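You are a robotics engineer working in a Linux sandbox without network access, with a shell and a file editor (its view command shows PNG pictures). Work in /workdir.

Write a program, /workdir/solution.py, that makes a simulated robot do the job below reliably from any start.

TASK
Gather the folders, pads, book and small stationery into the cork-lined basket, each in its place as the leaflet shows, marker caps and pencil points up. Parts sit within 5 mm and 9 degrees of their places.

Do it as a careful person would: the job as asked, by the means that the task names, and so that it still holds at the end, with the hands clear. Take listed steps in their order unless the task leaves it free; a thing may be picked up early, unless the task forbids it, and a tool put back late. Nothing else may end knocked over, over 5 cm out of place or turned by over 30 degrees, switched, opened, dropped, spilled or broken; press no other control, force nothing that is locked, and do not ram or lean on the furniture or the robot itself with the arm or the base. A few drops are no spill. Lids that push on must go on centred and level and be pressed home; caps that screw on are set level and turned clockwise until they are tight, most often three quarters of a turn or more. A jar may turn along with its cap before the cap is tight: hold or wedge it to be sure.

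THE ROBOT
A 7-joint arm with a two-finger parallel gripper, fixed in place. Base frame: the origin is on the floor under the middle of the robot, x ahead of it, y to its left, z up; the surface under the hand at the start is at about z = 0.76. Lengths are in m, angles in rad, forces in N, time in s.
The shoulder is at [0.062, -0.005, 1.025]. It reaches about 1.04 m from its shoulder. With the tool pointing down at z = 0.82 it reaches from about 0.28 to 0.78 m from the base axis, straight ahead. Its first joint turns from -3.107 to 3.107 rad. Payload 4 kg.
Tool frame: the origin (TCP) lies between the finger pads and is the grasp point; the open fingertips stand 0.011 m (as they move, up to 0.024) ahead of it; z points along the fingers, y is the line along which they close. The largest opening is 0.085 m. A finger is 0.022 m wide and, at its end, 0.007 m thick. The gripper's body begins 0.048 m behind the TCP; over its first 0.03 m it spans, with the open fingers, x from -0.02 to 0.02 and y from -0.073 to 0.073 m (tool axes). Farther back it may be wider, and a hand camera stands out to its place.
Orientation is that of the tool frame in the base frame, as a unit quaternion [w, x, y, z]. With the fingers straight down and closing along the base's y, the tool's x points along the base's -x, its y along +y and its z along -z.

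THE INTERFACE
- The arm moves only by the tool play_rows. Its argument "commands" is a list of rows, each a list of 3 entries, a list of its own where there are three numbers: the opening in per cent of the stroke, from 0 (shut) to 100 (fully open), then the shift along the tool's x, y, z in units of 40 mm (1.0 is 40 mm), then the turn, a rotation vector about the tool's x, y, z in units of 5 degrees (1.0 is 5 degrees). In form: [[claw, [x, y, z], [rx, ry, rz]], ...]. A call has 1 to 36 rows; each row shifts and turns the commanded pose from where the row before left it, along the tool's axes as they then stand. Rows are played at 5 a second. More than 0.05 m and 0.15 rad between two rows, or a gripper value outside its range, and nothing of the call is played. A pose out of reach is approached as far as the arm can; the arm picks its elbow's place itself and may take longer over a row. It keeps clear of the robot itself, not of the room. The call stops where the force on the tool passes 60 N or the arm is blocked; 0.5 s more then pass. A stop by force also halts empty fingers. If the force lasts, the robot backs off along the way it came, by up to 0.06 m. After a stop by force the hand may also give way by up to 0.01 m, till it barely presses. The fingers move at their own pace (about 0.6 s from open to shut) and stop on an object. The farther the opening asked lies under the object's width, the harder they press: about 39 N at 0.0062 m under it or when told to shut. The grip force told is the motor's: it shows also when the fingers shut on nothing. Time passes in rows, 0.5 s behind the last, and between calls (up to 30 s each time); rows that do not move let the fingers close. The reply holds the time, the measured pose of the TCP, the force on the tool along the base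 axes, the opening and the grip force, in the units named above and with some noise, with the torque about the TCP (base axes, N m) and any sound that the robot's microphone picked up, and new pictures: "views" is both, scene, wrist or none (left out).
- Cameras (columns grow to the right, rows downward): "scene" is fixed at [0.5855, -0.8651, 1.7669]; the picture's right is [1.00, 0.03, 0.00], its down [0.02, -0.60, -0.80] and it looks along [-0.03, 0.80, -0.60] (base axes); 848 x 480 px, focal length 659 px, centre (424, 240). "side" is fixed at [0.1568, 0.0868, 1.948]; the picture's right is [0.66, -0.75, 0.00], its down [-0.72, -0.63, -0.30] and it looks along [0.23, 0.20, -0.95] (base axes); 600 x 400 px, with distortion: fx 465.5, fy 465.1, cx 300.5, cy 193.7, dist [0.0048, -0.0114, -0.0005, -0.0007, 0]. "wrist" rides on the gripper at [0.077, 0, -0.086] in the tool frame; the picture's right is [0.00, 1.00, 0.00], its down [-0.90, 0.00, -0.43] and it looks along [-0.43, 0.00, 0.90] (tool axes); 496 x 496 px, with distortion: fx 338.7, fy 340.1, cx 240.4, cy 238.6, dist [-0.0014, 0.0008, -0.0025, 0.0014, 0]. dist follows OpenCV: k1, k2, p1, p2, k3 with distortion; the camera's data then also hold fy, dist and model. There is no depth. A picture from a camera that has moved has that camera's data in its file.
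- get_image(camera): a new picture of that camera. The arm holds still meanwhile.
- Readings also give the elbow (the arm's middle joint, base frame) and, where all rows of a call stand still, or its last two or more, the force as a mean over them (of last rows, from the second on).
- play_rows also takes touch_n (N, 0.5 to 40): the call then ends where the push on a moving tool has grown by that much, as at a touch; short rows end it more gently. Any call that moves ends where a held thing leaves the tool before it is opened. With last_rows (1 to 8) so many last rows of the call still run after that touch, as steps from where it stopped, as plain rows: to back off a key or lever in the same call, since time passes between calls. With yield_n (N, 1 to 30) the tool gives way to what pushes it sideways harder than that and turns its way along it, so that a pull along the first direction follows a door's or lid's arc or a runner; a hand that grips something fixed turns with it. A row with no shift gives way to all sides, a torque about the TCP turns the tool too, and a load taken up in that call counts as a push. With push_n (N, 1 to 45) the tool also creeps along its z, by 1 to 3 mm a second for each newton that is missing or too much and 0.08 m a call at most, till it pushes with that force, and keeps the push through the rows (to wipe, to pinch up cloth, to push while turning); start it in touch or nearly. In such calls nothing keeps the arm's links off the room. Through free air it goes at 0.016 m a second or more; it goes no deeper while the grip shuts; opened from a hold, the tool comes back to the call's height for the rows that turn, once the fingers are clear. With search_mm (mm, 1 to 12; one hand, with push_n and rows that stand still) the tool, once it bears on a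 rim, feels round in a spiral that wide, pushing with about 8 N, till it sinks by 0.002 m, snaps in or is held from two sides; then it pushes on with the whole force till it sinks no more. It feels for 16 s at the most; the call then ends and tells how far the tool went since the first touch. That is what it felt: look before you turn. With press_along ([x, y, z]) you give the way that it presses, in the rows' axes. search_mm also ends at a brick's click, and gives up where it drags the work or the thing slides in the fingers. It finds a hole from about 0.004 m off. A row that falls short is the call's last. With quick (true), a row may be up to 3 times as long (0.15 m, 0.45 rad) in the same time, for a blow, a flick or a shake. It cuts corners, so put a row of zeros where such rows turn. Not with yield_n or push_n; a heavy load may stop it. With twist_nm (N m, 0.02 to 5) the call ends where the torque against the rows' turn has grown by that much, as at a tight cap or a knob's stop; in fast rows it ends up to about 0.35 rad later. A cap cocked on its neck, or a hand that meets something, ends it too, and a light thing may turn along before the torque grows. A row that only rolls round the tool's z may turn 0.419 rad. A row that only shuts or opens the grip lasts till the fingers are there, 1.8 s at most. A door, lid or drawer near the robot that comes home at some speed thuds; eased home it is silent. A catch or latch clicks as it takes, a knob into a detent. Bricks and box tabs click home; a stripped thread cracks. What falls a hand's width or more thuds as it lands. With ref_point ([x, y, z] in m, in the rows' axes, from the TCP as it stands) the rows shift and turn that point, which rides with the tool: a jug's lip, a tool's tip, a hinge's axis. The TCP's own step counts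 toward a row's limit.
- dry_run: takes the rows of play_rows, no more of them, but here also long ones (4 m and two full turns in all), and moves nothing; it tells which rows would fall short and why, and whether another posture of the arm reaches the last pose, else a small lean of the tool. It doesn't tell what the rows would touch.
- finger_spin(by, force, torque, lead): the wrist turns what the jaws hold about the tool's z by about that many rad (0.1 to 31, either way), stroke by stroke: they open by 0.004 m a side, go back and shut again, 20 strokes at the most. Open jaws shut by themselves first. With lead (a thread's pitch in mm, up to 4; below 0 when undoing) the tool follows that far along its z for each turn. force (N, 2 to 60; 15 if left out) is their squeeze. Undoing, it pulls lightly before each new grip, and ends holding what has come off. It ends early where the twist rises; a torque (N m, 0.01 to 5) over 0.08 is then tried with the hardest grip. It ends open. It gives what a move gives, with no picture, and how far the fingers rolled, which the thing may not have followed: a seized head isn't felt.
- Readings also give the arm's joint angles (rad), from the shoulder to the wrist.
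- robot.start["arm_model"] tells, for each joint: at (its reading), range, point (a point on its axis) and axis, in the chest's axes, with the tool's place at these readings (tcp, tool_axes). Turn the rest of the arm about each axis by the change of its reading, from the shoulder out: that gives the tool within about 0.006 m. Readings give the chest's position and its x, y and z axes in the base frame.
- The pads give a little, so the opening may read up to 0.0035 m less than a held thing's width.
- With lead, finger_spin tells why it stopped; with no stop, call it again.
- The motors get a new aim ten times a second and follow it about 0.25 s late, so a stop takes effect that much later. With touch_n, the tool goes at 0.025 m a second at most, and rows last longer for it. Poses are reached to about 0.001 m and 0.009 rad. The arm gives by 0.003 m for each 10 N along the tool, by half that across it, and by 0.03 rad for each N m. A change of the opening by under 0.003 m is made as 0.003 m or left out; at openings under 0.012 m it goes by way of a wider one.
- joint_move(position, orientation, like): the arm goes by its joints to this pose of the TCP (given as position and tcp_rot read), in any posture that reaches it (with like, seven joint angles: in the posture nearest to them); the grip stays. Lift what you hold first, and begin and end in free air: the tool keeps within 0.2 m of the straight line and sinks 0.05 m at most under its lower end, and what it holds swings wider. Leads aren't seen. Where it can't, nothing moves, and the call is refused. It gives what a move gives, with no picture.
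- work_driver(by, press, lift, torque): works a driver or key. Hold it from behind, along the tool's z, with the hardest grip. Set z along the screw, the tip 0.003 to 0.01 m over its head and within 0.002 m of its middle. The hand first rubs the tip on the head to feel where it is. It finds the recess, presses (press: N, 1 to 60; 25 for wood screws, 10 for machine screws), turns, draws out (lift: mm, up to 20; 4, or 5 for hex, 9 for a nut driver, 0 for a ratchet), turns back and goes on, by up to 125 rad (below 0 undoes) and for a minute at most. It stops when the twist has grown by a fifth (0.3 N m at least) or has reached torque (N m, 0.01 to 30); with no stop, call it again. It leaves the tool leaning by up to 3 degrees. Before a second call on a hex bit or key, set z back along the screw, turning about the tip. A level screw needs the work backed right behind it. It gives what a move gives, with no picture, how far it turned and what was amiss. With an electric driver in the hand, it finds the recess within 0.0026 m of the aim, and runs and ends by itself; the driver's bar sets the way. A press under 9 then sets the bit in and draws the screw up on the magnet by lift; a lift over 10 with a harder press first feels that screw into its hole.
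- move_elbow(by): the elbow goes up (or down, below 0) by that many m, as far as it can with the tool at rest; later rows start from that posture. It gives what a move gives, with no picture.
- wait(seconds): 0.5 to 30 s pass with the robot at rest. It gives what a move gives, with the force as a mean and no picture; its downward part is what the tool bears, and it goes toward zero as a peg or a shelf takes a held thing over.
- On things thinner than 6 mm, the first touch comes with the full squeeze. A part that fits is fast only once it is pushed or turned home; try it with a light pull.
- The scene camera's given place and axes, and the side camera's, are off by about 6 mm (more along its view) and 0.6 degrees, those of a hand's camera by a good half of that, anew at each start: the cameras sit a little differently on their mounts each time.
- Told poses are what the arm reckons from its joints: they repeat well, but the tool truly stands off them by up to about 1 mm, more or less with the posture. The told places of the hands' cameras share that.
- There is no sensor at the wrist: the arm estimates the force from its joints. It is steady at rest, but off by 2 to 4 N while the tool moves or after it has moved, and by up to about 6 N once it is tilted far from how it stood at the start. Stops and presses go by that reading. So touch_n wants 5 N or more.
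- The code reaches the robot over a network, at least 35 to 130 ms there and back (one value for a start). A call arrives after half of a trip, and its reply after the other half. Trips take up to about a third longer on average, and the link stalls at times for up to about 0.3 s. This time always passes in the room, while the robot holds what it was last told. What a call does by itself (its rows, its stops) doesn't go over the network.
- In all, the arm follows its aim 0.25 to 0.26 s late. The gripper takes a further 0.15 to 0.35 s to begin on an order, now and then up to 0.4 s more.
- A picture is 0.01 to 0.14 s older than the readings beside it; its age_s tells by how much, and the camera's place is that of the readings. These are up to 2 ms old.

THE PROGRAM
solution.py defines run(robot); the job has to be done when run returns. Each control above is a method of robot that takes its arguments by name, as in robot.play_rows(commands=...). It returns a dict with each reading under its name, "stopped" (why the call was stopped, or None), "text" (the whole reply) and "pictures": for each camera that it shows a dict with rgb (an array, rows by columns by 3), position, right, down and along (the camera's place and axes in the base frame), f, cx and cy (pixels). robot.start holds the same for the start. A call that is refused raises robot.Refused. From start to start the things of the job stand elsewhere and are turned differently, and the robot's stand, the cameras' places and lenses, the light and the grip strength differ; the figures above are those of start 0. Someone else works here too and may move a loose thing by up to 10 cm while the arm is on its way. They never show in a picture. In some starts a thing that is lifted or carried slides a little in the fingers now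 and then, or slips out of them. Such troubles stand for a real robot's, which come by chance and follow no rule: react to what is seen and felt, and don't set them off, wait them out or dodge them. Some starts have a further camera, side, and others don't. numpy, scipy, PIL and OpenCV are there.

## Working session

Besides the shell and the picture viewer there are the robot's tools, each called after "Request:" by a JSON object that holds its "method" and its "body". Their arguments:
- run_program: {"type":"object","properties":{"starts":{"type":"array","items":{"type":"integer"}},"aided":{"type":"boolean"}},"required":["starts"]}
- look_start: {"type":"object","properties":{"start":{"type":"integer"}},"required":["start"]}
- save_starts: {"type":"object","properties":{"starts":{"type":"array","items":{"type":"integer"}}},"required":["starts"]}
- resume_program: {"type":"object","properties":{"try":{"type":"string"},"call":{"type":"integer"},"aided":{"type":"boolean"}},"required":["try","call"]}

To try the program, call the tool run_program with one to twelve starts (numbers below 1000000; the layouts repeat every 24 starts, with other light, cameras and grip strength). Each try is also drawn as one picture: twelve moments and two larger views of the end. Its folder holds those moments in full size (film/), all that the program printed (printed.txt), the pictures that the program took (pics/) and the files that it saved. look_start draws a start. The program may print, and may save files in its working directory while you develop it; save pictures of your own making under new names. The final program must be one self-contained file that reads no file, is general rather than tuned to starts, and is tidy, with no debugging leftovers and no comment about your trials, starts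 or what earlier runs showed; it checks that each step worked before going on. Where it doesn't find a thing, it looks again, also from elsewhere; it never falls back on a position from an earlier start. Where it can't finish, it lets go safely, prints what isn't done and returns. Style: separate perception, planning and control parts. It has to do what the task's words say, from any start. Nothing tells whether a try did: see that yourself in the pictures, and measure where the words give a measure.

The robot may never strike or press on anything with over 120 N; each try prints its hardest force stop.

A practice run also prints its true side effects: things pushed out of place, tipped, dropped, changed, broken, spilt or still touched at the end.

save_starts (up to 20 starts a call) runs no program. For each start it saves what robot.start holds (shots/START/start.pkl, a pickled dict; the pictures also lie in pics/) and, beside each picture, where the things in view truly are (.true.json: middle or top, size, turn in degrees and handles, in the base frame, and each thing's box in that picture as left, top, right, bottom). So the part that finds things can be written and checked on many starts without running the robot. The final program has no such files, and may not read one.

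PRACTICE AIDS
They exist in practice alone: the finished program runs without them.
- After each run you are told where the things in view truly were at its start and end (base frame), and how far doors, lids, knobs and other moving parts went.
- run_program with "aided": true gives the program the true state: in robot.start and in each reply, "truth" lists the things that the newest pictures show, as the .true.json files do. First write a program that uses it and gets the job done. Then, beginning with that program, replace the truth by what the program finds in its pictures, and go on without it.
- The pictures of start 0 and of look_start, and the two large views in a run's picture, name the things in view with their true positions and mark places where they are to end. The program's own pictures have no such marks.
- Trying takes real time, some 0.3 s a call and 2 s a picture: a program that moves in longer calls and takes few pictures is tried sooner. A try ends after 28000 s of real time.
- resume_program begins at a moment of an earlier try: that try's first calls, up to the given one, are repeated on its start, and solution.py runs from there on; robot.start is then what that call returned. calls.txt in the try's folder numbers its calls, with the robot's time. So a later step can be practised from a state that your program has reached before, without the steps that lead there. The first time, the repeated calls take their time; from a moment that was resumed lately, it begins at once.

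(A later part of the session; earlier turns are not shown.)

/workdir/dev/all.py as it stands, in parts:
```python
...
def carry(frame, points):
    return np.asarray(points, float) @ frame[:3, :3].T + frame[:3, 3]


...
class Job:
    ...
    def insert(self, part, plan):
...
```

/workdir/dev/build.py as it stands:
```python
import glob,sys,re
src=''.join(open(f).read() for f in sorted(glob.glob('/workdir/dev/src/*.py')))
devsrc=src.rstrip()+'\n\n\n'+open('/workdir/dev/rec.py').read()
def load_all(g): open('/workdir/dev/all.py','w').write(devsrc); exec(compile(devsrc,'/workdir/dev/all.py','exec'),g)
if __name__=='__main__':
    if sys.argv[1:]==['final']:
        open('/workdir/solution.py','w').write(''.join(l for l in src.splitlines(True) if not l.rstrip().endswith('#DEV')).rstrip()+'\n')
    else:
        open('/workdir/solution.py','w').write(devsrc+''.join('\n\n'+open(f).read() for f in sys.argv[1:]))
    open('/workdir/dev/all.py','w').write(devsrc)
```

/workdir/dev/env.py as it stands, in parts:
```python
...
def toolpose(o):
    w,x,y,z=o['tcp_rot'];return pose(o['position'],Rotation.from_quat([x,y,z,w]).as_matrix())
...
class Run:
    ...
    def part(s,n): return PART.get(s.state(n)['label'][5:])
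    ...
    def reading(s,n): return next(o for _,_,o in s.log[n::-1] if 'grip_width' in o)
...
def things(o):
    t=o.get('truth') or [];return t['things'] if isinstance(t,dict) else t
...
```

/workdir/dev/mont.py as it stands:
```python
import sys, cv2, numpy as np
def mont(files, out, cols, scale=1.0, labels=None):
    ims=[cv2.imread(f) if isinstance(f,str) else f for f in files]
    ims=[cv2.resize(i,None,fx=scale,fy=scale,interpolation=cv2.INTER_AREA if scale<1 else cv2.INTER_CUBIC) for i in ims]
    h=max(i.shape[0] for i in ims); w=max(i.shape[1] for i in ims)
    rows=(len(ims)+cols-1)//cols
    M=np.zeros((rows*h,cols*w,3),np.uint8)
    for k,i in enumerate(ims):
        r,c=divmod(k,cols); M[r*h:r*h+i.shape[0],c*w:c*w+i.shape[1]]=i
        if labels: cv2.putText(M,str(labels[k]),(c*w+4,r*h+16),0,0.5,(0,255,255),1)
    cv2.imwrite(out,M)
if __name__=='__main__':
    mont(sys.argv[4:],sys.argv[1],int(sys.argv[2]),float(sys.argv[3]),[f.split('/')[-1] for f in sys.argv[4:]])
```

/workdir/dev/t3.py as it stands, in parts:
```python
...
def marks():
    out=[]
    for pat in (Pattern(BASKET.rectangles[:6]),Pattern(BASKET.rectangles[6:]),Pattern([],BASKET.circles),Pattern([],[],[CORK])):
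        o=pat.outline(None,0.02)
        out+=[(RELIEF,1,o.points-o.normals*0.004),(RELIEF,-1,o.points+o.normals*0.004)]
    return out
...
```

```bash
cd /workdir && cat dev/env.py dev/sum.py dev/show.py dev/final.py dev/t6.py dev/dist.py; ls runs
```

```text
import sys,pickle,json,time; sys.path.insert(0,'/workdir/dev')
import build; build.load_all(globals())
from geo import load,bgr,start
from mont import mont
np.set_printoptions(suppress=True,precision=4,linewidth=170)
def rec(run): return pickle.load(open(f'/workdir/runs/{run}/rec.pkl','rb'))
def campose(c): return pose(c['position'],Rotation.from_matrix(np.array([c['right'],c['down'],c['along']]).T).as_matrix())
def toolpose(o):
    w,x,y,z=o['tcp_rot'];return pose(o['position'],Rotation.from_quat([x,y,z,w]).as_matrix())
def pics(run):
    out=[];last=None
    for n,k,o in rec(run):
        if 'position' in o: last=o
        if n!='start' and 'wrist' in (o.get('pictures') or {}): out.append((o['pictures']['wrist'],last))
    return out
PART={p.name:p for p in STEPS}
def overlay(v,items,k=2,hiders=(),box=None,edges=True):
    im=cv2.resize(np.uint8(255*np.clip(v.rgb[:,:,::-1]/255,0,1)**0.8),None,fx=k,fy=k,interpolation=cv2.INTER_CUBIC)
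    for sh,fr in items:
        o=visible_outline(v,sh,fr,hiders)
        if not len(o.points): continue
        for x,y in v.project(carry(fr,o.points)): cv2.circle(im,(int(round((x+.5)*k-.5)),int(round((y+.5)*k-.5))),1,(255,0,255),-1)
    if box is not None:
        x,y=np.clip(v.project(np.array(box[0])),box[1],496-box[1]).astype(int)*k;r=box[1]*k;im=im[y-r:y+r,x-r:x+r]
    return im
def truth(run):
    t=rec(run)[0][2]['truth']; return t['things'] if isinstance(t,dict) else t
def worst(hand,boxes,tool):
    r=[(Boxes([h]).gap_to(Boxes([b]),tool),h.name,b.name) for b in boxes if Boxes(hand).gap_to(Boxes([b]),tool)<0.03 for h in hand]
    g=min(r) if r else (.03,'','');return '%.1f %s/%s'%(g[0]*1000,g[1],g[2])
def scene_upto(s,name):
    S=pickle.load(open('/workdir/dev/scenes.pkl','rb'));k=Kinematics(start(s));sc=Scene();sc.at={PART.get(n,n):f for n,f in S[s].items()};P=Planner(k,sc);P.surveyed=True
    for p in STEPS:
        if p.name==name: return k,sc,P,p
        sc.at[p]=sc.seat(p);sc.placed.add(p)
import glob,os
def rundir(r): return sorted(glob.glob(f'/workdir/runs/{r}*'))[0] if not os.path.isdir(f'/workdir/runs/{r}') else f'/workdir/runs/{r}'
class Run:
    def __init__(s,r):
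        s.d=rundir(r);s.log=pickle.load(open(s.d+'/rec.pkl','rb'));s.snap=pickle.load(open(s.d+'/snap.pkl','rb'));s.marks=sorted(k for k in s.snap if isinstance(k,int))
    def state(s,n): return s.snap[max([m for m in s.marks if m<n] or s.marks[:1])]
    def part(s,n): return PART.get(s.state(n)['label'][5:])
    def scene(s,n):
        st=s.state(n);sc=Scene();sc.at={PART.get(k,k):v for k,v in st['at'].items()};sc.placed={PART[k] for k in st['placed']};return sc
    def reading(s,n): return next(o for _,_,o in s.log[n::-1] if 'grip_width' in o)
    def picture(s,n,cam='wrist'):
        p=dict(s.log[n][2]['pictures'][cam]);p['rgb']=cv2.imdecode(p['rgb'],1);return p
    def view(s,n):
        st=s.state(n) if s.marks else dict(mount=np.eye(4),gains=(1,1,1));return View(s.picture(n),s.reading(n)['grip_width'],st['mount'],st['gains'])
    def fits(s,n): return {k[1]:v for k,v in s.snap.items() if isinstance(k,tuple) and k[0]==n}
    def shots(s): return [i for i,(n,k,o) in enumerate(s.log) if n=='get_image']
    def planner(s,n):
        P=Planner(Kinematics(s.log[0][2]),s.scene(n));P.surveyed=True;return P
def things(o):
    t=o.get('truth') or [];return t['things'] if isinstance(t,dict) else t
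def nearest(o,point):
    T=things(o)
    return min(T,key=lambda t:np.linalg.norm(np.array(t['centre'])-point)) if T else None
import sys,glob,re
# sum.py run : the unusual lines of each trace
for d in sorted(glob.glob(f'/workdir/runs/{sys.argv[1]}*'),key=lambda d:int(d.split('start')[1])):
    try: L=open(d+'/trace.txt').read().splitlines()
    except FileNotFoundError: print(d,'no trace');continue
    print('#',d.split('/')[-1],[l for l in L if '====' in l][-1:]);part='';shown=0;last=None
    for i,l in enumerate(L):
        if '====' in l: part=l.split('==== ')[1].split(' t=')[0]
        odd=any(k in l for k in ('TROUBLE','REFUSED','reach why','NOTE')) or ('STOP' in l and 'as much as' not in l) or ('insert' in l and 'True' in l)
        if odd and shown<int(sys.argv[2] if len(sys.argv)>2 else 6):
            shown+=1
            if 'TROUBLE' in l and i-1!=last: print('     ',L[i-1][:110])
            print('  ',part,'|',re.sub(r' force \S+ \S+ \S+','',l)[:120]);last=i
from env import *
# show.py run n[:x,y,r] ... : pictures with the traced fits
R=Run(sys.argv[1]);ims=[]
for a in sys.argv[2:]:
    bare=a.endswith('b');a=a.rstrip('b')
    n=int(a.split(':')[0]);n=min(R.shots(),key=lambda m:abs(m-n));v=R.view(n);p=R.part(n)
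    items=[] if bare else [(BASKET if l=='basket' else PART[l].shape if l in PART else p.shape,f[0]) for l,f in R.fits(n).items() if l in PART or l in('basket','held','track','seated')]
    if ':' in a:
        x,y,r=map(int,a.split(':')[1].split(','));k=int(np.ceil(248/r));im=overlay(v,items,k)[max(0,y-r)*k:(y+r)*k,max(0,x-r)*k:(x+r)*k];im=cv2.resize(im,(496,496),interpolation=cv2.INTER_AREA)
    else: im=overlay(v,items,1)
    im=np.ascontiguousarray(im);cv2.putText(im,str(n),(4,16),0,.6,(0,255,255),2);ims.append(im)
mont(ims,'/workdir/dev/a.png',min(3,len(ims)),1.0 if len(ims)<=6 else 0.85)
from env import *
# final.py runs: end truth against the seats (basket pose from the program's last estimate), from rec (aided)
for d in sorted(sum([glob.glob(f'/workdir/runs/{a}*') for a in sys.argv[1:]],[]),key=lambda d:int(d.split('start')[1])):
    R=Run(d.split('/')[-1]);n=len(R.log)-1;sc=R.scene(n+1);B=sc.at['basket'];out=[];seen={}
    for c,k,o in R.log[::-1]:
        for p in sc.placed:
            if p in seen: continue
            g=carry(B@p.seat,Z*p.size[2]/2);ts=[t for t in things(o) if np.linalg.norm(np.array(t['centre'])-g)<.018 and abs(t['size'][0]-p.size[0])<.004 or abs(max(t['size'])-p.size[2])<.003 and p.kind=='pen' and np.linalg.norm(np.array(t['centre'])-g)<.018]
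            if ts: seen[p]=(B[:3,:3].T@(ts[0]['centre']-g)*1000,ts[0].get('tilt'))
    for p in STEPS:
        if p in seen:
            e,t=seen[p]
            if p.name=='grey charger': e[2]-=9.5
            if np.linalg.norm(e)>3.2 or t>1: out.append('%s (%.0f %.0f %.0f) t%d'%(p.name,*e,t))
        elif p in sc.placed and p.name not in('teal charger','glue stick','pink cube','staple box'): out.append(p.name+' ???')
    print(d.split('/')[-1],len(sc.placed),'; '.join(out))
from env import *
S=pickle.load(open('dev/scenes.pkl','rb'))
for s in map(int,sys.argv[1:]):
    st=start(s);k=Kinematics(st);sc=Scene();sc.at={PART.get(n,n):f for n,f in S[s].items()};P=Planner(k,sc);P.surveyed=True
    tool=next(P.outlooks(sc.at['basket'][:3,3],.45));q=k.posture(tool);print('start',s)
    for p in STEPS:
        if p not in sc.at: print(p.name,'not found');continue
        t=time.time();pl=P.plans(p);t1=time.time()-t;msg='NO PLAN'
        for n,a in enumerate(pl):
            g=sc.at[p]@a.take;pre=g@pose(-Z*STAND_OFF);r1=next(P.routes(tool,q,pre,a.grasp.wide),None)
            up=shifted(g,Z*a.lift);end=sc.at['basket']@a.release@a.grasp.tool;hov=shifted(end,Z*(p.depth+HOVER))
            r2=next(P.routes(up,k.posture(up),hov,a.grasp.width,p,inverse(a.grasp.tool)),None)
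            msg='NO ROUTE %s %s'%(r1 is not None,r2 is not None)
            if r1 and r2:
                e=inverse(sc.at['basket'])@end
                msg='#%d cost %.1f (grasp %.1f) z@basket %s cam %s short %.0f lean %.0f q7 %.1f>%.1f q3 %.1f>%.1f'%(n,a.cost,a.grasp.cost,e[:3,2].round(2),(e[:3,0].round(1),'roll %.0f'%np.degrees(np.arcsin(g[2,1]))),(a.release[2,3]+p.depth)*1000,np.degrees(np.arccos(a.release[2,2])),k.posture(g)[6],k.posture(end)[6],k.posture(g)[2],k.posture(end)[2])
                tool=end@pose(-Z*RETREAT);q=P.follow([tool],k.posture(end));break
        if len(sys.argv)==2 or msg[0]=='N' or a.cost>8: print('%-16s %.1fs %.1fs %s'%(p.name,t1,time.time()-t-t1,msg))
        sc.at[p]=sc.seat(p);sc.placed.add(p)
from env import *
# disturbances seen in the truth: slides in the hand, and things that moved by themselves
for d in sorted(glob.glob(f'/workdir/runs/{sys.argv[1]}*'),key=lambda d:int(d.split('start')[1])):
    R=Run(d.split('/')[-1]);print('#',d.split('/')[-1]);prev=None;rel=None;out={}
    for n,(c,k,o) in enumerate(R.log):
        if 'position' not in o or not things(o): continue
        T=toolpose(o);now=things(o);p=R.part(n+1);held=None
        if o['grip_force']>5 and o['grip_width']>.003 and p is not None:
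            ts=[t for t in now if abs(np.array(t['size'])[[0,2]]-p.size[[0,2]]).max()<.003 or p.name.endswith('charger') and t['name']=='wall charger']
            guess=carry(T,rel if rel is not None else (0,0,.02 if p.kind!='flat' else .1))
            t=min(ts,key=lambda t:np.linalg.norm(t['centre']-guess)) if ts else None
            if t is not None and np.linalg.norm(t['centre']-guess)<.11:
                held=t;r=carry(inverse(T),t['centre'])
                if rel is None: r0=r;n0=n;rl=r;z0=T[2,3]
                if np.linalg.norm(r-rl)>.0018: out.setdefault((n0,p.name),[]).append('+%d(%s,h%.0f) x%.0f z%.0f t%s'%(n-n0,c[0],(T[2,3]-z0)*1000,*((r-r0)*1000)[[0,2]],t.get('tilt')));rl=r
                rel=r
        else: rel=None
        if prev is not None:
            for t in now:
                if t is held or len(prev)!=len(now): continue
                dd=min(np.linalg.norm(np.array(t['centre'])-u['centre']) for u in prev if u['name']==t['name']) if any(u['name']==t['name'] for u in prev) else 0
                if dd>.008 and not (p is not None and abs(np.array(t['size'])[[0,2]]-p.size[[0,2]]).max()<.003 and pw>5) and [u['name'] for u in prev]==[u['name'] for u in now]: out.setdefault((n,'MOVED'),[]).append('%s %.0f'%(t['name'],dd*1000))
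        prev=now;pw=o['grip_force']
    for k,v in list(out.items())[:14]: print('  ',k,'; '.join(v[:5]))
002_start1
003_start4
004_start4
005_start4
006_start0
006_start1
006_start10
006_start3
006_start5
006_start8
007_start0
008_start0
009_start0
009_start1
009_start2
009_start4
010_start1
010_start10
010_start2
010_start3
010_start4
010_start5
010_start6
010_start7
010_start8
010_start9
```

View /workdir/start0/pics/000_scene.png

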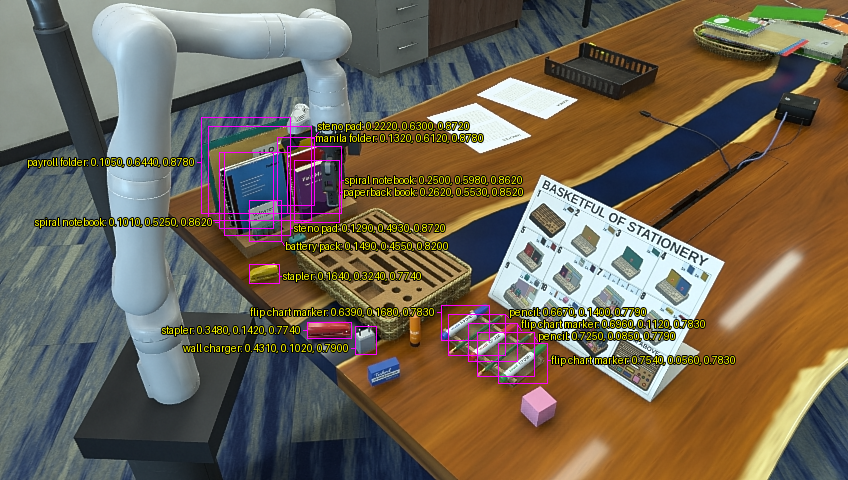

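```bash
cd /workdir && python3 dev/sum.py 010 5; cd dev; python3 final.py 010; python3 dist.py 010 | cut -c1-200
```

```text
# 010_start1 [' 304 ==== yellow stapler t=768 wall 824 cpu 33']
   yellow stapler |  319 REFUSED why it found no way there; nothing moved
   yellow stapler |  319 reach why the arm refused a joint move (it found no way there; nothing moved)
   yellow stapler |  320 REFUSED why it found no way there; nothing moved
   yellow stapler |  320 reach why the arm refused a joint move (it found no way there; nothing moved)
   yellow stapler |  321 REFUSED why it found no way there; nothing moved
# 010_start2 [' 474 ==== end t=1184 wall 1243 cpu 51']
        35 ==== manila folder t=70 wall 78 cpu 8
   manila folder |   35 TROUBLE why there is no way to take it
   red notebook |  149 STOP call play_rows why stopped in row 27: the held thing left the tool; the commanded pose is
   red notebook |  149 insert offset 0.0 0.0 sunk 34.9 stopped True
       424 grip width 0.0 want 45.0 force 1.0 -0.3 0.6
   pink cube |  426 TROUBLE why the fingers did not close on it
# 010_start3 ['  62 ==== payroll folder t=140 wall 171 cpu 14']
   manila folder |   53 insert offset 0.0 0.0 sunk 4.0 stopped True
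   manila folder |   55 insert offset 0.0 1.3 sunk 3.4 stopped True
   manila folder |   57 insert offset 0.0 -1.3 sunk 4.8 stopped True
   manila folder |   59 insert offset 2.6 0.0 sunk 6.5 stopped True
        74 STOP call play_rows why stopped in row 12: the force on the tool changed by as much as was ask force 5.1 
   payroll folder |   74 TROUBLE why the way down was not free
# 010_start4 [' 430 ==== end t=1094 wall 1156 cpu 46']
   blue steno pad |   90 insert offset 0.0 0.0 sunk 30.6 stopped True
   yellow steno pad |  108 insert offset 0.0 0.0 sunk 31.2 stopped True
# 010_start5 [' 226 ==== yellow steno pad t=470 wall 591 cpu 18']
   payroll folder |   74 insert offset 0.0 0.0 sunk 1.7 stopped True
   payroll folder |   76 insert offset 0.0 1.3 sunk 1.4 stopped True
   payroll folder |   78 insert offset 0.0 -1.3 sunk 0.7 stopped True
   payroll folder |   80 insert offset 2.6 0.0 sunk -1.4 stopped True
   payroll folder |   82 insert offset -2.6 0.0 sunk 1.9 stopped True
# 010_start6 [' 157 ==== payroll folder t=343 wall 447 cpu 24']
   manila folder |   51 insert offset 0.0 0.0 sunk 3.8 stopped True
   manila folder |   53 insert offset 0.0 1.3 sunk 2.9 stopped True
   manila folder |   55 insert offset 0.0 -1.3 sunk 2.9 stopped True
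   manila folder |   57 insert offset 2.6 0.0 sunk 4.1 stopped True
   manila folder |   59 insert offset -2.6 0.0 sunk 0.6 stopped True
# 010_start7 [' 147 ==== battery pack t=357 wall 408 cpu 17']
   battery pack |  159 REFUSED why it found no way there; nothing moved
   battery pack |  159 reach why the arm refused a joint move (it found no way there; nothing moved)
   battery pack |  160 REFUSED why it found no way there; nothing moved
   battery pack |  160 reach why the arm refused a joint move (it found no way there; nothing moved)
   battery pack |  160 TROUBLE why there is no free way
# 010_start8 [' 213 ==== black notebook t=430 wall 495 cpu 32']
   yellow steno pad |  103 STOP call play_rows why stopped in row 6: the held thing left the tool; the commanded pose is 
   yellow steno pad |  103 TROUBLE why the arm was stopped (stopped in row 6: the held thing left the tool; t
       116 ==== yellow steno pad t=260 wall 279 cpu 19
   yellow steno pad |  116 TROUBLE why there is no way to take it
       123 ==== yellow steno pad t=270 wall 293 cpu 23
   yellow steno pad |  123 TROUBLE why there is no way to take it
       127 ==== yellow steno pad t=275 wall 299 cpu 25
   yellow steno pad |  127 TROUBLE why there is no way to take it
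# 010_start9 [' 442 ==== end t=1138 wall 1256 cpu 44']
# 010_start10 [' 361 ==== teal charger t=925 wall 1017 cpu 42']
   blue steno pad |   94 insert offset 0.0 0.0 sunk 37.1 stopped True
   red notebook |  144 STOP call play_rows why stopped in row 6: the held thing left the tool; the commanded pose is 
   red notebook |  144 TROUBLE why the arm was stopped (stopped in row 6: the held thing left the tool; t
   left pencil |  226 insert offset 0.0 0.0 sunk -3.1 stopped True
   left pencil |  228 insert offset 0.0 1.3 sunk -3.1 stopped True
010_start1 13 payroll folder (-1 3 2) t1; left pencil (4 -0 2) t3
010_start2 20 manila folder (2 1 -3) t0; payroll folder (2 7 -3) t4; red notebook (2 2 -2) t0; left pencil (2 -5 -2) t6; right pencil (1 -4 -2) t4; red stapler (-2 -1 -2) t0; grey charger (-1 2 -4) t0
010_start3 1 manila folder ???
010_start4 20 payroll folder (-1 -2 -1) t2; yellow steno pad (-1 7 -1) t4; left pencil (-3 5 -0) t3; right pencil (-2 2 -1) t0; grey charger (-1 1 -3) t0
010_start5 3 
010_start6 1 
010_start7 6 
010_start8 3 
010_start9 20 red notebook (3 2 -1) t0; left pencil (-1 -2 -0) t2; grey charger (1 2 -3) t0
010_start10 15 manila folder (-4 1 5) t0; payroll folder (-5 2 5) t0; blue steno pad (-4 1 6) t0; yellow steno pad (-5 -0 5) t0; black notebook (-6 0 6) t0; red notebook (-1 2 4) t0; battery pack (-4 1 6) t0; book (-1 -1 4) t0; left pencil (-4 1 6) t0; right pencil (-4 2 6) t0; red marker (-5 1 6) t0; green marker (-5 1 7) t0; blue marker (-5 2 7) t0; yellow stapler (-3 -0 5) t0; red stapler (-1 -2 4) t0
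# 010_start1
# 010_start2
# 010_start3
   (44, 'manila folder') +4(j,h229) x4 z-1 t8; +5(j,h241) x6 z-1 t3; +9(p,h48) x8 z-2 t3; +11(p,h50) x11 z-3 t5; +13(p,h48) x15 z-3 t7
   (69, 'payroll folder') +3(p,h248) x1 z-0 t12; +5(p,h93) x12 z65 t12; +7(p,h111) x13 z81 t12; +8(p,h175) x15 z148 t12
# 010_start4
# 010_start5
   (65, 'payroll folder') +4(j,h243) x4 z5 t3; +17(p,h50) x5 z7 t3; +26(p,h215) x6 z7 t19; +31(p,h64) x6 z6 t4; +44(p,h53) x6 z8 t4
   (174, 'yellow steno pad') +15(p,h59) x-0 z1 t0; +18(p,h57) x-2 z-0 t1; +28(p,h233) x-1 z0 t25; +33(p,h55) x-2 z-1 t1
# 010_start6
   (43, 'manila folder') +3(p,h241) x7 z4 t4; +14(p,h49) x9 z4 t4; +19(p,h56) x10 z4 t5; +20(p,h48) x10 z5 t4; +30(p,h65) x9 z4 t4
   (93, 'payroll folder') +11(j,h85) x3 z5 t2; +12(p,h66) x10 z11 t7; +14(p,h65) x11 z11 t8; +17(p,h65) x9 z11 t8; +19(p,h65) x7 z9 t6
# 010_start7
# 010_start8
   (138, 'black notebook') +4(j,h175) x3 z6 t2; +12(p,h60) x1 z6 t2; +18(p,h58) x1 z5 t2; +33(p,h64) x-1 z5 t2
# 010_start9
   (312, 'yellow stapler') +2(p,h27) x-1 z2 t9
# 010_start10
   (47, 'manila folder') +4(j,h238) x1 z1 t1
   (66, 'payroll folder') +3(p,h248) x1 z1 t12; +7(p,h61) x2 z1 t1
   (84, 'blue steno pad') +4(j,h214) x2 z8 t1
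   (105, 'yellow steno pad') +7(p,h62) x-1 z0 t1
   (123, 'black notebook') +6(p,h61) x-1 z1 t0
   (175, 'battery pack') +7(p,h61) x1 z0 t3
   (215, 'left pencil') +4(j,h220) x-2 z1 t60
   (242, 'right pencil') +5(j,h436) x-1 z1 t0
   (263, 'red marker') +5(j,h354) x-1 z1 t1
   (284, 'green marker') +6(p,h121) x-1 z1 t0
   (326, 'yellow stapler') +3(p,h131) x-1 z1 t1
   (347, 'red stapler') +4(j,h217) x-1 z-1 t9
```

```bash
cd /workdir && cat runs/010_start4/trace.txt | cut -c1-120 | sed -n 1,75p; cat dev/t12.py; ls runs/010_start4 runs/010_start4/film
```

```text
  17 calibrate sup 0.99 n 5094 mount 1.2 0.5 -3.3 5.5 4.3 4.8
  34 rack sup 0.57 n 770
  34 pen rest sup 0.79 n 781
  34 leaflet sup 0.90 n 251
  34 yellow stapler sup 0.86 n 49
  34 red stapler sup 0.90 n 115
  34 teal charger sup 0.76 n 47
  34 grey charger sup 0.67 n 104
  34 glue stick sup 0.69 n 110
  34 pink cube sup 0.81 n 92
  34 staple box sup 0.69 n 72
  34 ==== manila folder t=66 wall 74 cpu 8
  34 plan cost 0.3 short 0.0 lean 0.0
  39 track sup 0.61 n 81 d 0.0 -0.1 0.0 r 0.1 -0.0 0.1
  42 grip width 5.9 want 6.0 force 0.6 0.6 0.0
  49 basket sup 0.96 n 582 d -0.6 -0.3 -0.5 r -0.0 -0.0 -0.0
  51 insert offset 0.0 0.0 sunk 47.2 force 0.8 0.4 -1.9 stopped False
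  54 seated sup 0.79 n 73 d -0.3 0.1 15.7 r -0.2 0.8 -0.3
  54 ==== payroll folder t=120 wall 137 cpu 9
  54 plan cost 1.7 short 0.0 lean 0.0
  59 track sup 0.41 n 106 d -0.3 -1.3 -0.1 r -0.6 -0.0 0.1
  62 grip width 5.9 want 6.0 force -1.2 -0.3 -1.1
  69 basket sup 0.95 n 607 d 0.9 -0.2 -0.1 r -0.0 0.0 -0.0
  71 insert offset 0.0 0.0 sunk 47.7 force 0.0 0.1 -1.2 stopped False
  74 seated sup 0.66 n 97 d -0.0 -0.3 -33.9 r 1.4 -0.3 -0.2
  74 ==== blue steno pad t=174 wall 197 cpu 10
  74 plan cost 2.1 short 0.0 lean 0.0
  78 track sup 0.72 n 93 d 0.9 -0.7 -0.0 r -0.1 0.0 0.1
  81 grip width 8.1 want 8.0 force 1.3 0.7 -0.1
  88 basket sup 0.96 n 485 d -0.8 0.1 -0.5 r -0.0 -0.0 0.0
  90 STOP call play_rows why stopped in row 27: the force on the tool changed by as much as was ask force 0.4 0.5 0.7
  90 insert offset 0.0 0.0 sunk 30.6 force 0.4 0.5 0.7 stopped True
  93 seated sup 0.57 n 91 d 0.2 -0.0 -1.0 r 0.4 1.0 -0.0
  93 ==== yellow steno pad t=218 wall 245 cpu 11
  93 plan cost 2.2 short 0.0 lean 0.0
  97 track sup 0.76 n 93 d 0.5 1.9 -0.1 r 0.5 0.0 0.1
 100 grip width 8.1 want 8.0 force 2.4 0.8 0.4
 106 basket sup 0.94 n 534 d 0.3 0.1 0.5 r -0.0 0.0 -0.0
 108 STOP call play_rows why stopped in row 27: the force on the tool changed by as much as was ask force -0.7 0.3 -0.6
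 108 insert offset 0.0 0.0 sunk 31.2 force -0.7 0.3 -0.6 stopped True
 111 seated sup 0.16 n 85 d -0.3 3.9 8.8 r -0.4 -0.4 -3.1
 111 ==== black notebook t=261 wall 293 cpu 13
 111 plan cost 3.8 short 9.0 lean 0.0
 115 track sup 0.61 n 96 d 0.4 1.9 -0.1 r 0.4 0.0 0.1
 118 grip width 8.1 want 8.0 force 0.6 -0.7 -0.8
 125 basket sup 0.95 n 384 d -0.3 0.0 -0.6 r -0.0 -0.0 0.0
 127 insert offset 0.0 0.0 sunk 39.3 force 0.6 0.9 -0.7 stopped False
 130 seated sup 0.60 n 97 d -0.4 -0.1 -16.2 r 0.3 -1.0 -0.0
 130 ==== red notebook t=303 wall 338 cpu 14
 130 plan cost 3.8 short 9.0 lean 0.0
 134 track sup 0.62 n 96 d 0.7 2.5 -0.2 r 0.5 0.0 -0.1
 137 grip width 8.1 want 8.0 force 0.0 0.3 -0.5
 143 basket sup 0.93 n 470 d 0.0 -0.1 0.6 r -0.0 0.0 -0.0
 145 insert offset 0.0 0.0 sunk 38.7 force 1.9 0.6 -2.2 stopped False
 148 seated sup 0.63 n 100 d -0.6 -0.0 -2.5 r -0.1 -0.1 0.1
 148 ==== battery pack t=347 wall 384 cpu 16
 148 plan cost 1.7 short 0.0 lean 0.0
 152 track sup 0.48 n 85 d -0.4 0.2 1.1 r -0.6 0.0 -0.1
 155 grip width 64.0 want 62.0 force -1.8 -0.9 -0.6
 161 basket sup 0.93 n 387 d -0.3 -0.0 0.8 r 0.0 -0.1 0.0
 163 insert offset 0.0 0.0 sunk 27.8 force 0.5 -0.7 1.6 stopped False
 166 seated sup 0.81 n 95 d -0.2 -0.2 0.7 r -0.1 0.0 1.0
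 166 ==== book t=392 wall 433 cpu 17
 166 plan cost 2.7 short 2.0 lean 0.0
 172 track sup 0.62 n 86 d -0.8 1.2 -0.2 r 0.2 -0.0 -0.1
 175 grip width 15.9 want 16.0 force 0.9 0.8 0.4
 181 basket sup 0.94 n 337 d 0.2 -0.1 -0.8 r 0.0 0.0 -0.1
 183 insert offset 0.0 0.0 sunk 40.6 force 1.2 1.0 -0.9 stopped False
 186 seated sup 0.60 n 91 d -1.2 -0.1 -3.6 r 0.3 0.4 -0.3
 186 ==== left pencil t=445 wall 491 cpu 19
 186 plan cost 2.3 short 0.0 lean 0.0
 191 track sup 0.86 n 130 d -0.0 0.3 -1.3 r 0.1 0.0 -0.0
 194 grip width 7.3 want 7.4 force 0.3 0.8 0.8
 201 basket sup 0.89 n 232 d 0.4 -0.1 -0.8 r 0.0 0.1 0.1
 203 insert offset 0.0 0.0 sunk 42.6 force 0.0 -5.5 0.3 stopped False
from t7 import *
R=Run('010_start10');B=R.snap[R.marks[0]]['at']['basket'];sc=R.scene(380);sc.move('basket',B)
h=[g for g in grips(R)][-1];vs=[]
for n in(382,385,388):
    v=R.view(n);v.leave_out([b.at(h[3]) for b in h[0].bodies]);vs.append(v)
    f=search_basket(sc,vs,B[:3,3]+[.04,.05,0],.15,yaw_of(B)+np.arange(-50,51,2)*DEG);print('%.2f'%f.support,f.count,((inverse(B)@f.frame)[:3,3]*1000).round(1))
for s in(2,4,9):
    R=Run(f'010_start{s}');B=R.snap[R.marks[0]]['at']['basket'];n=R.shots()[-1];sc=R.scene(n+2);sc.move('basket',B);v=R.view(n)
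    for p in STEPS: sc.at[p]=sc.seat(p)
    f=search_basket(sc,[v],B[:3,3]+[.04,.05,0],.15,yaw_of(B)+np.arange(-50,51,2)*DEG);print(s,'%.2f'%f.support,f.count,((inverse(B)@f.frame)[:3,3]*1000).round(1));out=[]
    for p in STEPS:
        f=track_seated(sc,p,[v]);c=B[:3,:3].T@(carry(f.frame,Z*p.size[2]/2)-carry(sc.seat(p),Z*p.size[2]/2))*1000
        out.append('%s %.2f/%d (%.0f %.0f)'%(p.name[:3],f.support,f.count,*c[:2]))
    print('  end:','; '.join(out));out=[]
    for k in R.snap:
        if isinstance(k,tuple) and k[1]=='seated':
            p=R.part(k[0]);sc=R.scene(k[0]);sc.move('basket',B);f=track_seated(sc,p,[R.view(k[0])]);c=B[:3,:3].T@(carry(f.frame,Z*p.size[2]/2)-carry(sc.seat(p),Z*p.size[2]/2))*1000
            out.append('%s %.2f/%d (%.0f %.0f)'%(p.name[:3],f.support,f.count,*c[:2]))
    print('  now:','; '.join(out))
runs/010_start4:
calls.txt
film
film.png
pics
printed.txt
rec.pkl
snap.pkl
solution.py
trace.txt

runs/010_start4/film:
00_0s.png
01_44s.png
02_74s.png
03_127s.png
04_182s.png
05_266s.png
06_334s.png
07_466s.png
08_666s.png
09_865s.png
10_962s.png
11_1094s.png
```

View /workdir/runs/010_start4/film.png

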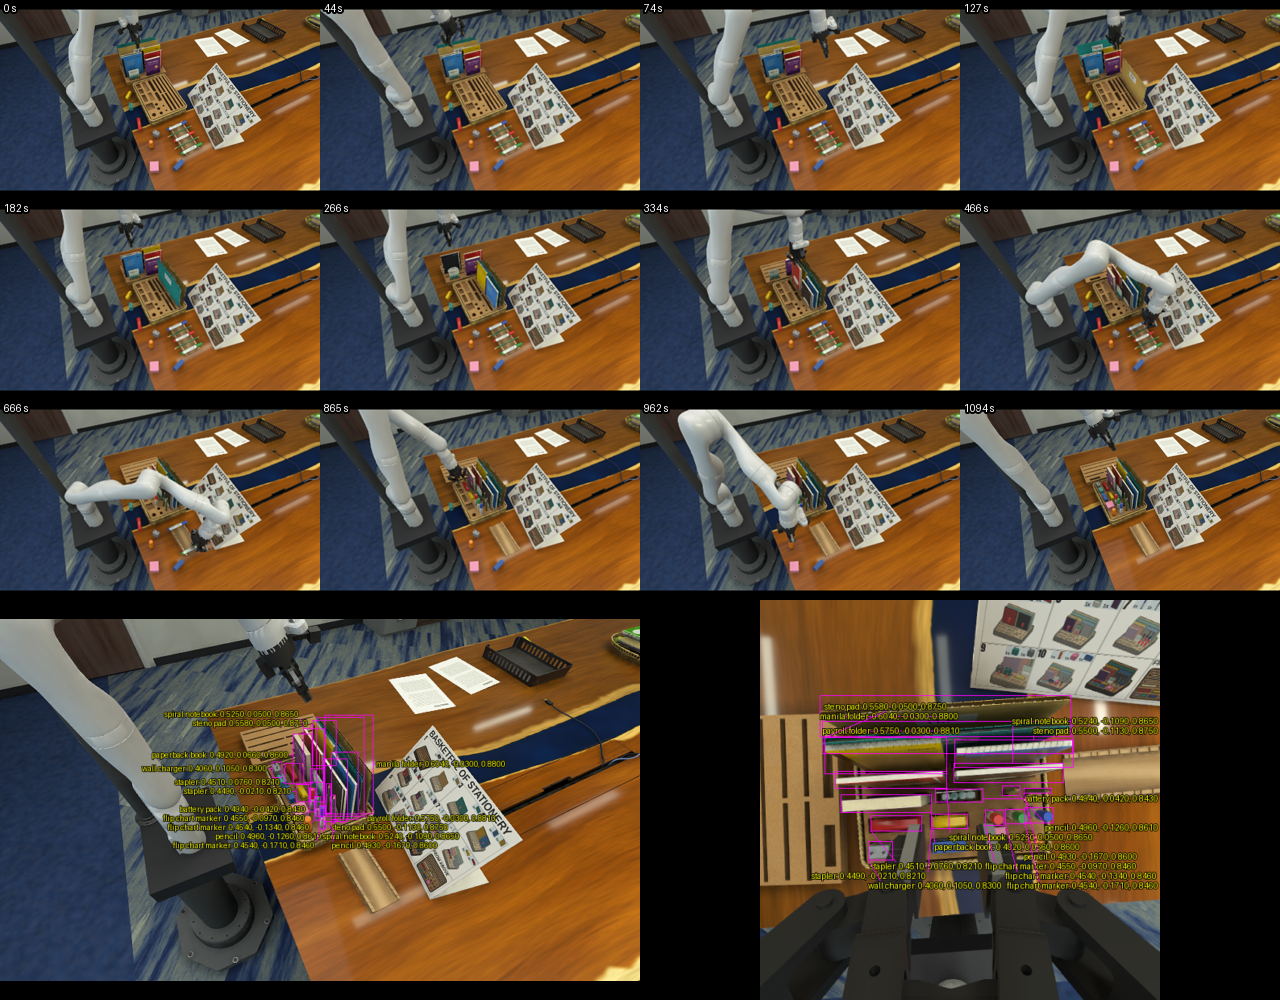

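```bash
cd /workdir && cat runs/010_start4/trace.txt | cut -c1-120 | sed -n 75,175p; cat runs/010_start4/printed.txt | tail -5; python3 - <<'E'
import sys;sys.path.insert(0,'dev')
from env import *
R=Run('010_start4')
for n,(c,k,o) in enumerate(R.log):
    if 186<n<206: print(n,c,len(k.get('commands',[])),o.get('time'),{a:b for a,b in k.items() if a!='commands' and a not in('position','orientation','like')})
E
```

```text
 203 insert offset 0.0 0.0 sunk 42.6 force 0.0 -5.5 0.3 stopped False
 206 seated sup 0.48 n 99 d 1.3 -0.0 1.8 r -0.3 1.5 -0.4
 206 ==== right pencil t=503 wall 552 cpu 20
 206 plan cost 1.9 short 0.0 lean 0.0
 212 track sup 0.87 n 130 d -0.0 0.1 -1.0 r 0.1 0.0 -0.0
 215 grip width 8.1 want 7.4 force 0.1 1.4 -0.2
 222 basket sup 0.88 n 246 d -0.6 -0.2 -0.0 r 0.0 0.1 0.0
 224 insert offset 0.0 0.0 sunk 43.0 force -0.1 -4.0 0.7 stopped False
 227 seated sup 0.61 n 107 d 4.7 -0.9 8.6 r 2.4 4.0 -0.6
 227 ==== red marker t=570 wall 612 cpu 22
 227 plan cost 3.2 short 0.0 lean 0.0
 233 track sup 0.85 n 106 d -0.1 -0.5 -0.4 r 0.0 0.0 0.0
 236 grip width 15.7 want 16.0 force 0.6 0.4 0.8
 243 basket sup 0.89 n 250 d 0.5 0.0 -0.5 r 0.0 0.1 0.0
 245 insert offset 0.0 0.0 sunk 37.1 force 0.0 -5.2 3.4 stopped False
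 248 seated sup 0.79 n 79 d 1.2 0.6 3.7 r 0.3 0.3 -0.8
 248 ==== green marker t=637 wall 678 cpu 27
 248 plan cost 2.1 short 0.0 lean 0.0
 254 track sup 0.86 n 113 d -0.0 -1.9 -1.3 r 0.2 -0.0 0.0
 257 grip width 15.7 want 16.0 force 0.0 0.2 0.4
 264 basket sup 0.89 n 232 d -0.5 0.1 -0.0 r 0.0 0.1 -0.1
 266 insert offset 0.0 0.0 sunk 37.5 force 0.6 -4.2 3.9 stopped False
 269 seated sup 0.89 n 82 d 0.9 -0.0 2.4 r 0.1 0.1 -0.7
 269 ==== blue marker t=704 wall 750 cpu 29
 269 plan cost 1.0 short 0.0 lean 0.0
 275 track sup 0.83 n 106 d -0.0 -2.2 -0.7 r 0.2 0.0 -0.0
 278 grip width 15.1 want 16.0 force 1.5 1.1 -0.2
 285 basket sup 0.90 n 286 d -0.0 0.0 -0.3 r 0.0 0.1 0.1
 287 insert offset 0.0 0.0 sunk 37.7 force 0.7 -4.2 4.1 stopped False
 290 seated sup 0.84 n 81 d 1.5 -0.5 5.9 r 0.5 1.1 -0.5
 290 ==== yellow stapler t=769 wall 819 cpu 32
 290 plan cost 8.7 short 2.6 lean 6.0
 297 track sup 0.88 n 73 d 1.2 -0.0 0.2 r 0.0 0.0 0.1
 300 grip width 22.4 want 22.0 force 0.9 0.1 -0.1
 306 basket sup 0.87 n 302 d -0.1 -0.0 1.3 r -0.1 -0.2 -0.0
 308 insert offset 0.0 0.0 sunk 6.9 force 0.3 -0.5 -0.8 stopped False
 311 seated sup 0.96 n 38 d -0.5 -0.2 0.5 r -1.9 -0.3 0.3
 311 ==== red stapler t=821 wall 881 cpu 35
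 311 plan cost 8.2 short 4.9 lean 18.0
 315 track sup 0.90 n 95 d 0.2 -0.0 0.2 r 0.0 -0.0 0.3
 318 grip width 21.9 want 22.0 force 0.4 0.7 0.4
 324 basket sup 0.83 n 156 d 2.4 0.7 -1.6 r 0.0 -0.0 0.1
 326 insert offset 0.0 0.0 sunk 4.6 force 0.3 -1.0 -0.7 stopped False
 329 seated sup 0.78 n 54 d -0.3 1.0 3.4 r -1.8 -0.4 -0.0
 329 ==== teal charger t=865 wall 927 cpu 40
 329 plan cost 3.8 short 0.0 lean 0.0
 333 track sup 0.64 n 67 d -1.7 -0.0 0.3 r 0.0 -0.0 0.2
 336 grip width 24.0 want 24.0 force -0.1 1.1 -0.2
 342 basket sup 0.66 n 192 d -0.3 -0.6 -0.1 r 0.0 -0.0 -0.2
 344 insert offset 0.0 0.0 sunk 14.7 force 0.7 -0.2 -0.6 stopped False
 347 seated sup 0.83 n 56 d 0.8 -0.8 1.6 r -0.6 0.1 0.1
 347 ==== grey charger t=902 wall 968 cpu 42
 347 plan cost 0.4 short 2.0 lean 0.0
 352 track sup 0.78 n 59 d 1.1 0.3 0.2 r -0.0 -0.0 -0.9
 355 grip width 24.0 want 24.0 force 0.1 0.5 0.2
 362 basket sup 0.87 n 110 d -2.1 0.6 2.1 r 0.0 0.1 0.1
 364 basket sup 0.87 n 121 d 0.0 0.1 -0.2 r 0.0 -0.0 0.0
 366 insert offset 0.0 0.0 sunk 12.0 force 0.3 1.6 -0.7 stopped False
 369 seated sup 0.85 n 52 d 1.1 0.3 -0.2 r 0.1 -0.3 -0.3
 369 ==== glue stick t=947 wall 1013 cpu 42
 369 plan cost 0.0 short 0.0 lean 0.0
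 375 track sup 0.84 n 51 d -0.7 -0.1 0.1 r 0.0 -0.0 -0.0
 378 grip width 20.8 want 21.0 force 1.4 0.6 0.1
 384 basket sup 0.73 n 146 d -0.8 -0.3 0.3 r -0.0 0.0 0.7
 386 insert offset 0.0 0.0 sunk 29.0 force 0.8 -0.3 1.6 stopped False
 389 seated sup 0.87 n 34 d -0.9 -1.7 3.2 r -0.5 -0.3 0.2
 389 ==== pink cube t=997 wall 1063 cpu 43
 389 plan cost 3.1 short 6.0 lean 0.0
 393 track sup 0.98 n 81 d -0.7 0.1 0.1 r -0.0 -0.0 -1.1
 396 grip width 44.8 want 45.0 force -0.4 -0.2 -0.3
 403 basket sup 0.93 n 166 d 1.9 -0.3 0.7 r 0.1 -0.2 -0.8
 405 insert offset 0.0 0.0 sunk 8.5 force 1.1 1.1 0.3 stopped False
 408 seated sup 0.86 n 62 d 1.1 0.0 -2.2 r -0.7 -0.2 -0.7
 408 ==== staple box t=1041 wall 1106 cpu 45
 408 plan cost 2.1 short 6.0 lean 0.0
 413 track sup 0.91 n 75 d -1.2 1.0 0.3 r -0.0 0.0 -0.8
 416 grip width 20.0 want 20.0 force 1.0 0.5 0.7
 422 basket sup 0.85 n 87 d -0.5 0.6 -0.8 r 0.0 0.1 0.0
 424 insert offset 0.0 0.0 sunk 8.7 force 1.8 -0.2 -1.0 stopped False
 427 seated sup 0.95 n 69 d 0.9 -0.2 0.6 r -0.3 -0.4 0.0
 430 ==== end t=1094 wall 1156 cpu 46
187 play_rows 6 448.1 {}
188 joint_move 0 455.5 {}
189 play_rows 2 456.5 {}
190 play_rows 10 464.1 {'touch_n': 12.0}
191 get_image 0 None {'camera': 'wrist'}
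192 play_rows 5 465.9 {}
193 play_rows 13 469.5 {'touch_n': 8.0}
194 play_rows 2 470.9 {}
195 get_image 0 None {'camera': 'wrist'}
196 play_rows 7 473.0 {}
197 play_rows 11 476.0 {}
198 joint_move 0 479.6 {}
199 joint_move 0 483.3 {}
200 play_rows 9 490.5 {'touch_n': 12.0}
201 get_image 0 None {'camera': 'wrist'}
202 play_rows 4 492.1 {}
203 play_rows 31 498.9 {'touch_n': 8.0}
204 play_rows 2 500.3 {}
205 play_rows 10 502.9 {}
```

```bash
cd /workdir/dev && cat when.py; cat > t13.py <<'E'
from env import *
for r in('009_start0','009_start1','009_start2','009_start4','010_start1','010_start2','010_start4','010_start9','010_start10'):
    R=Run(r);B=R.snap[R.marks[0]]['at']['basket']
    for m,m2 in zip(R.marks,R.marks[1:]):
        p=R.part(m+1)
        if p is None or 'pencil' not in p.name: continue
        g=carry(B@p.seat,Z*p.size[2]/2);out=[]
        for n in list(range(m2-6,m2+1))+[min(m2+40,len(R.log)-1),len(R.log)-1]:
            c,k,o=R.log[n]
            ts=[t for t in things(o) if t['name']=='pencil' and np.linalg.norm(np.array(t['centre'])[:2]-g[:2])<.015]
            if ts and c!='get_image': out.append('%s w%.0f (%.1f %.1f %.1f) t%s'%(n,o['grip_width']*1000,*(B[:3,:3].T@(ts[0]['centre']-g)*1000),ts[0].get('tilt')))
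        T=toolpose(R.reading(m2-3));print(r[:3],r[9:],p.name[0],'z',(B[:3,:3].T@T[:3,2]).round(2),'|'.join(out))
print([t for t in things(R.log[240][2]) if t['name']=='pencil'])
E
python3 t13.py
```

```text
from env import *
# when.py run part: changes of the truth of a seated part
R=Run(sys.argv[1]);p=PART[sys.argv[2]];B=R.snap[R.marks[0]]['at']['basket'];last=None
for n,(c,k,o) in enumerate(R.log):
    g=carry(B@p.seat,Z*p.size[2]/2);ts=[t for t in things(o) if np.linalg.norm(np.array(t['centre'])-g)<.022 and abs(max(t['size'])-max(p.size))<.004]
    if ts and 'position' in o:
        e=B[:3,:3].T@(ts[0]['centre']-g)*1000
        if last is None or np.linalg.norm(e-last)>1.9:
            last=e;print(' ',n,c[0],R.part(n).name if R.part(n) else '','w%.0f'%(o['grip_width']*1000),e.round(0),'t',ts[0]['tilt'],end=' |')
print()
009 0 l z [-0.49  0.85 -0.17] 220 w7 (-0.2 -1.7 55.5) t0|222 w7 (0.6 -1.0 55.5) t0|223 w7 (1.3 -1.7 0.5) t0|224 w13 (-2.3 6.1 0.5) t5|225 w13 (-2.3 6.1 0.5) t5|266 w16 (-2.3 6.1 0.5) t5
009 0 r z [-0.26  0.97  0.  ] 245 w7 (-0.6 -0.3 54.5) t0|247 w7 (-0.6 -0.3 55.5) t1|248 w7 (-0.6 -0.3 3.5) t1|249 w13 (0.2 0.4 1.5) t0|250 w13 (0.2 0.4 0.5) t0Traceback (most recent call last):
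  File "/workdir/dev/t13.py", line 3, in <module>
    R=Run(r);B=R.snap[R.marks[0]]['at']['basket']
                      ~~~~~~~^^^
IndexError: list index out of range
```

```bash
cd /workdir/dev && sed -i "s/R=Run(r);B=/R=Run(r)\n    if not R.marks: continue\n    B=/" t13.py && python3 t13.py | cut -c1-260
```

```text
009 0 l z [-0.49  0.85 -0.17] 220 w7 (-0.2 -1.7 55.5) t0|222 w7 (0.6 -1.0 55.5) t0|223 w7 (1.3 -1.7 0.5) t0|224 w13 (-2.3 6.1 0.5) t5|225 w13 (-2.3 6.1 0.5) t5|266 w16 (-2.3 6.1 0.5) t5
009 0 r z [-0.26  0.97  0.  ] 245 w7 (-0.6 -0.3 54.5) t0|247 w7 (-0.6 -0.3 55.5) t1|248 w7 (-0.6 -0.3 3.5) t1|249 w13 (0.2 0.4 1.5) t0|250 w13 (0.2 0.4 0.5) t0
010 1 l z [-0.84  0.48 -0.26] 214 w7 (0.3 -1.0 56.5) t0|216 w7 (0.3 -1.0 56.5) t0|217 w7 (-0.7 -0.0 0.5) t0|218 w13 (3.3 -0.0 0.5) t3|219 w13 (3.3 -0.0 0.5) t3|260 w22 (3.3 -0.0 0.5) t3
010 1 r z [-0.85  0.49 -0.17] 235 w7 (-0.7 0.1 55.5) t0|237 w7 (-1.7 0.1 55.5) t0|238 w7 (-1.7 1.1 0.5) t0|239 w13 (0.3 2.1 0.5) t1|240 w13 (-1.7 1.1 -0.5) t0|281 w22 (-1.7 1.1 -0.5) t0
010 2 l z [-0.49  0.86 -0.17] 208 w7 (-1.1 0.3 54.6) t0|210 w7 (0.4 1.7 54.6) t0|211 w7 (0.4 0.2 -0.4) t0|212 w13 (1.1 -6.2 -1.4) t5|213 w13 (2.5 -6.2 -1.4) t5|254 w16 (2.5 -6.2 -1.4) t5
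010 2 r z [-0.5   0.87 -0.  ] 234 w7 (0.7 -1.9 55.6) t1|236 w7 (0.7 -1.9 55.6) t1|237 w7 (0.7 -0.6 2.6) t1|238 w13 (1.4 -2.7 -0.4) t2|239 w13 (1.4 -5.5 -1.4) t4
010 4 l z [-0.85  0.49 -0.17] 200 w7 (-0.0 -0.6 55.8) t0|202 w7 (-0.0 -0.6 55.8) t0|203 w7 (-0.1 -0.7 -0.2) t0|204 w13 (-3.1 4.3 -0.2) t3|205 w13 (-3.1 4.3 -0.2) t3|246 w22 (-3.1 4.3 -0.2) t3
010 4 r z [-0.85  0.49 -0.17] 221 w8 (-0.0 -0.6 54.8) t0|223 w8 (-1.0 0.4 54.8) t1|224 w8 (-2.1 0.4 -0.2) t1|225 w13 (-2.1 1.4 -1.2) t0|226 w13 (-2.1 1.4 -1.2) t0|267 w22 (-2.1 1.4 -1.2) t0
010 9 l z [ 0.7   0.7  -0.09] 206 w7 (-1.3 -1.3 54.5) t0|208 w7 (-1.3 -1.3 54.5) t0|209 w7 (-1.4 0.1 -0.5) t0|210 w13 (-1.4 -2.8 0.5) t2|211 w13 (-1.4 -2.8 0.5) t2|252 w16 (-1.4 -2.8 0.5) t2
010 9 r z [-0.87  0.5   0.  ] 230 w7 (0.4 -0.7 54.4) t0|232 w7 (-0.3 -1.4 54.4) t0|233 w7 (-0.3 -1.4 0.4) t0|234 w13 (-1.1 -0.7 -0.6) t0|235 w13 (-1.1 -0.7 -0.6) t0|276 w16 (-1.1 -0.7 -0.6) t0
010 10 l z [-0.85  0.5  -0.16] 227 w8 (-3.7 1.5 52.8) t1|228 w8 (-4.7 3.5 46.8) t0|229 w8 (-3.7 3.5 52.8) t0|230 w7 (-2.6 0.5 1.8) t1|231 w13 (1.4 1.6 2.8) t1|232 w13 (-0.6 1.6 1.8) t0|273 w22 (-0.6 1.6 1.8) t0
010 10 r z [-0.69  0.68 -0.25] 248 w7 (-4.7 2.6 55.9) t0|250 w7 (-2.7 2.6 55.9) t0|251 w7 (-1.6 2.7 1.9) t1|252 w13 (-0.6 1.7 1.9) t0|253 w13 (-0.6 1.7 1.9) t0|294 w22 (-0.6 1.7 1.9) t0
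[{'name': 'pencil', 'centre': [0.492, -0.077, 0.86], 'size': [0.007, 0.008, 0.175], 'yaw': -27.0, 'tilt': 0, 'foot_top_z': [0.773, 0.948]}, {'name': 'pencil', 'centre': [0.477, -0.335, 0.779], 'size': [0.007, 0.008, 0.175], 'yaw': -105.0, 'tilt': 90, 'foot_top
```

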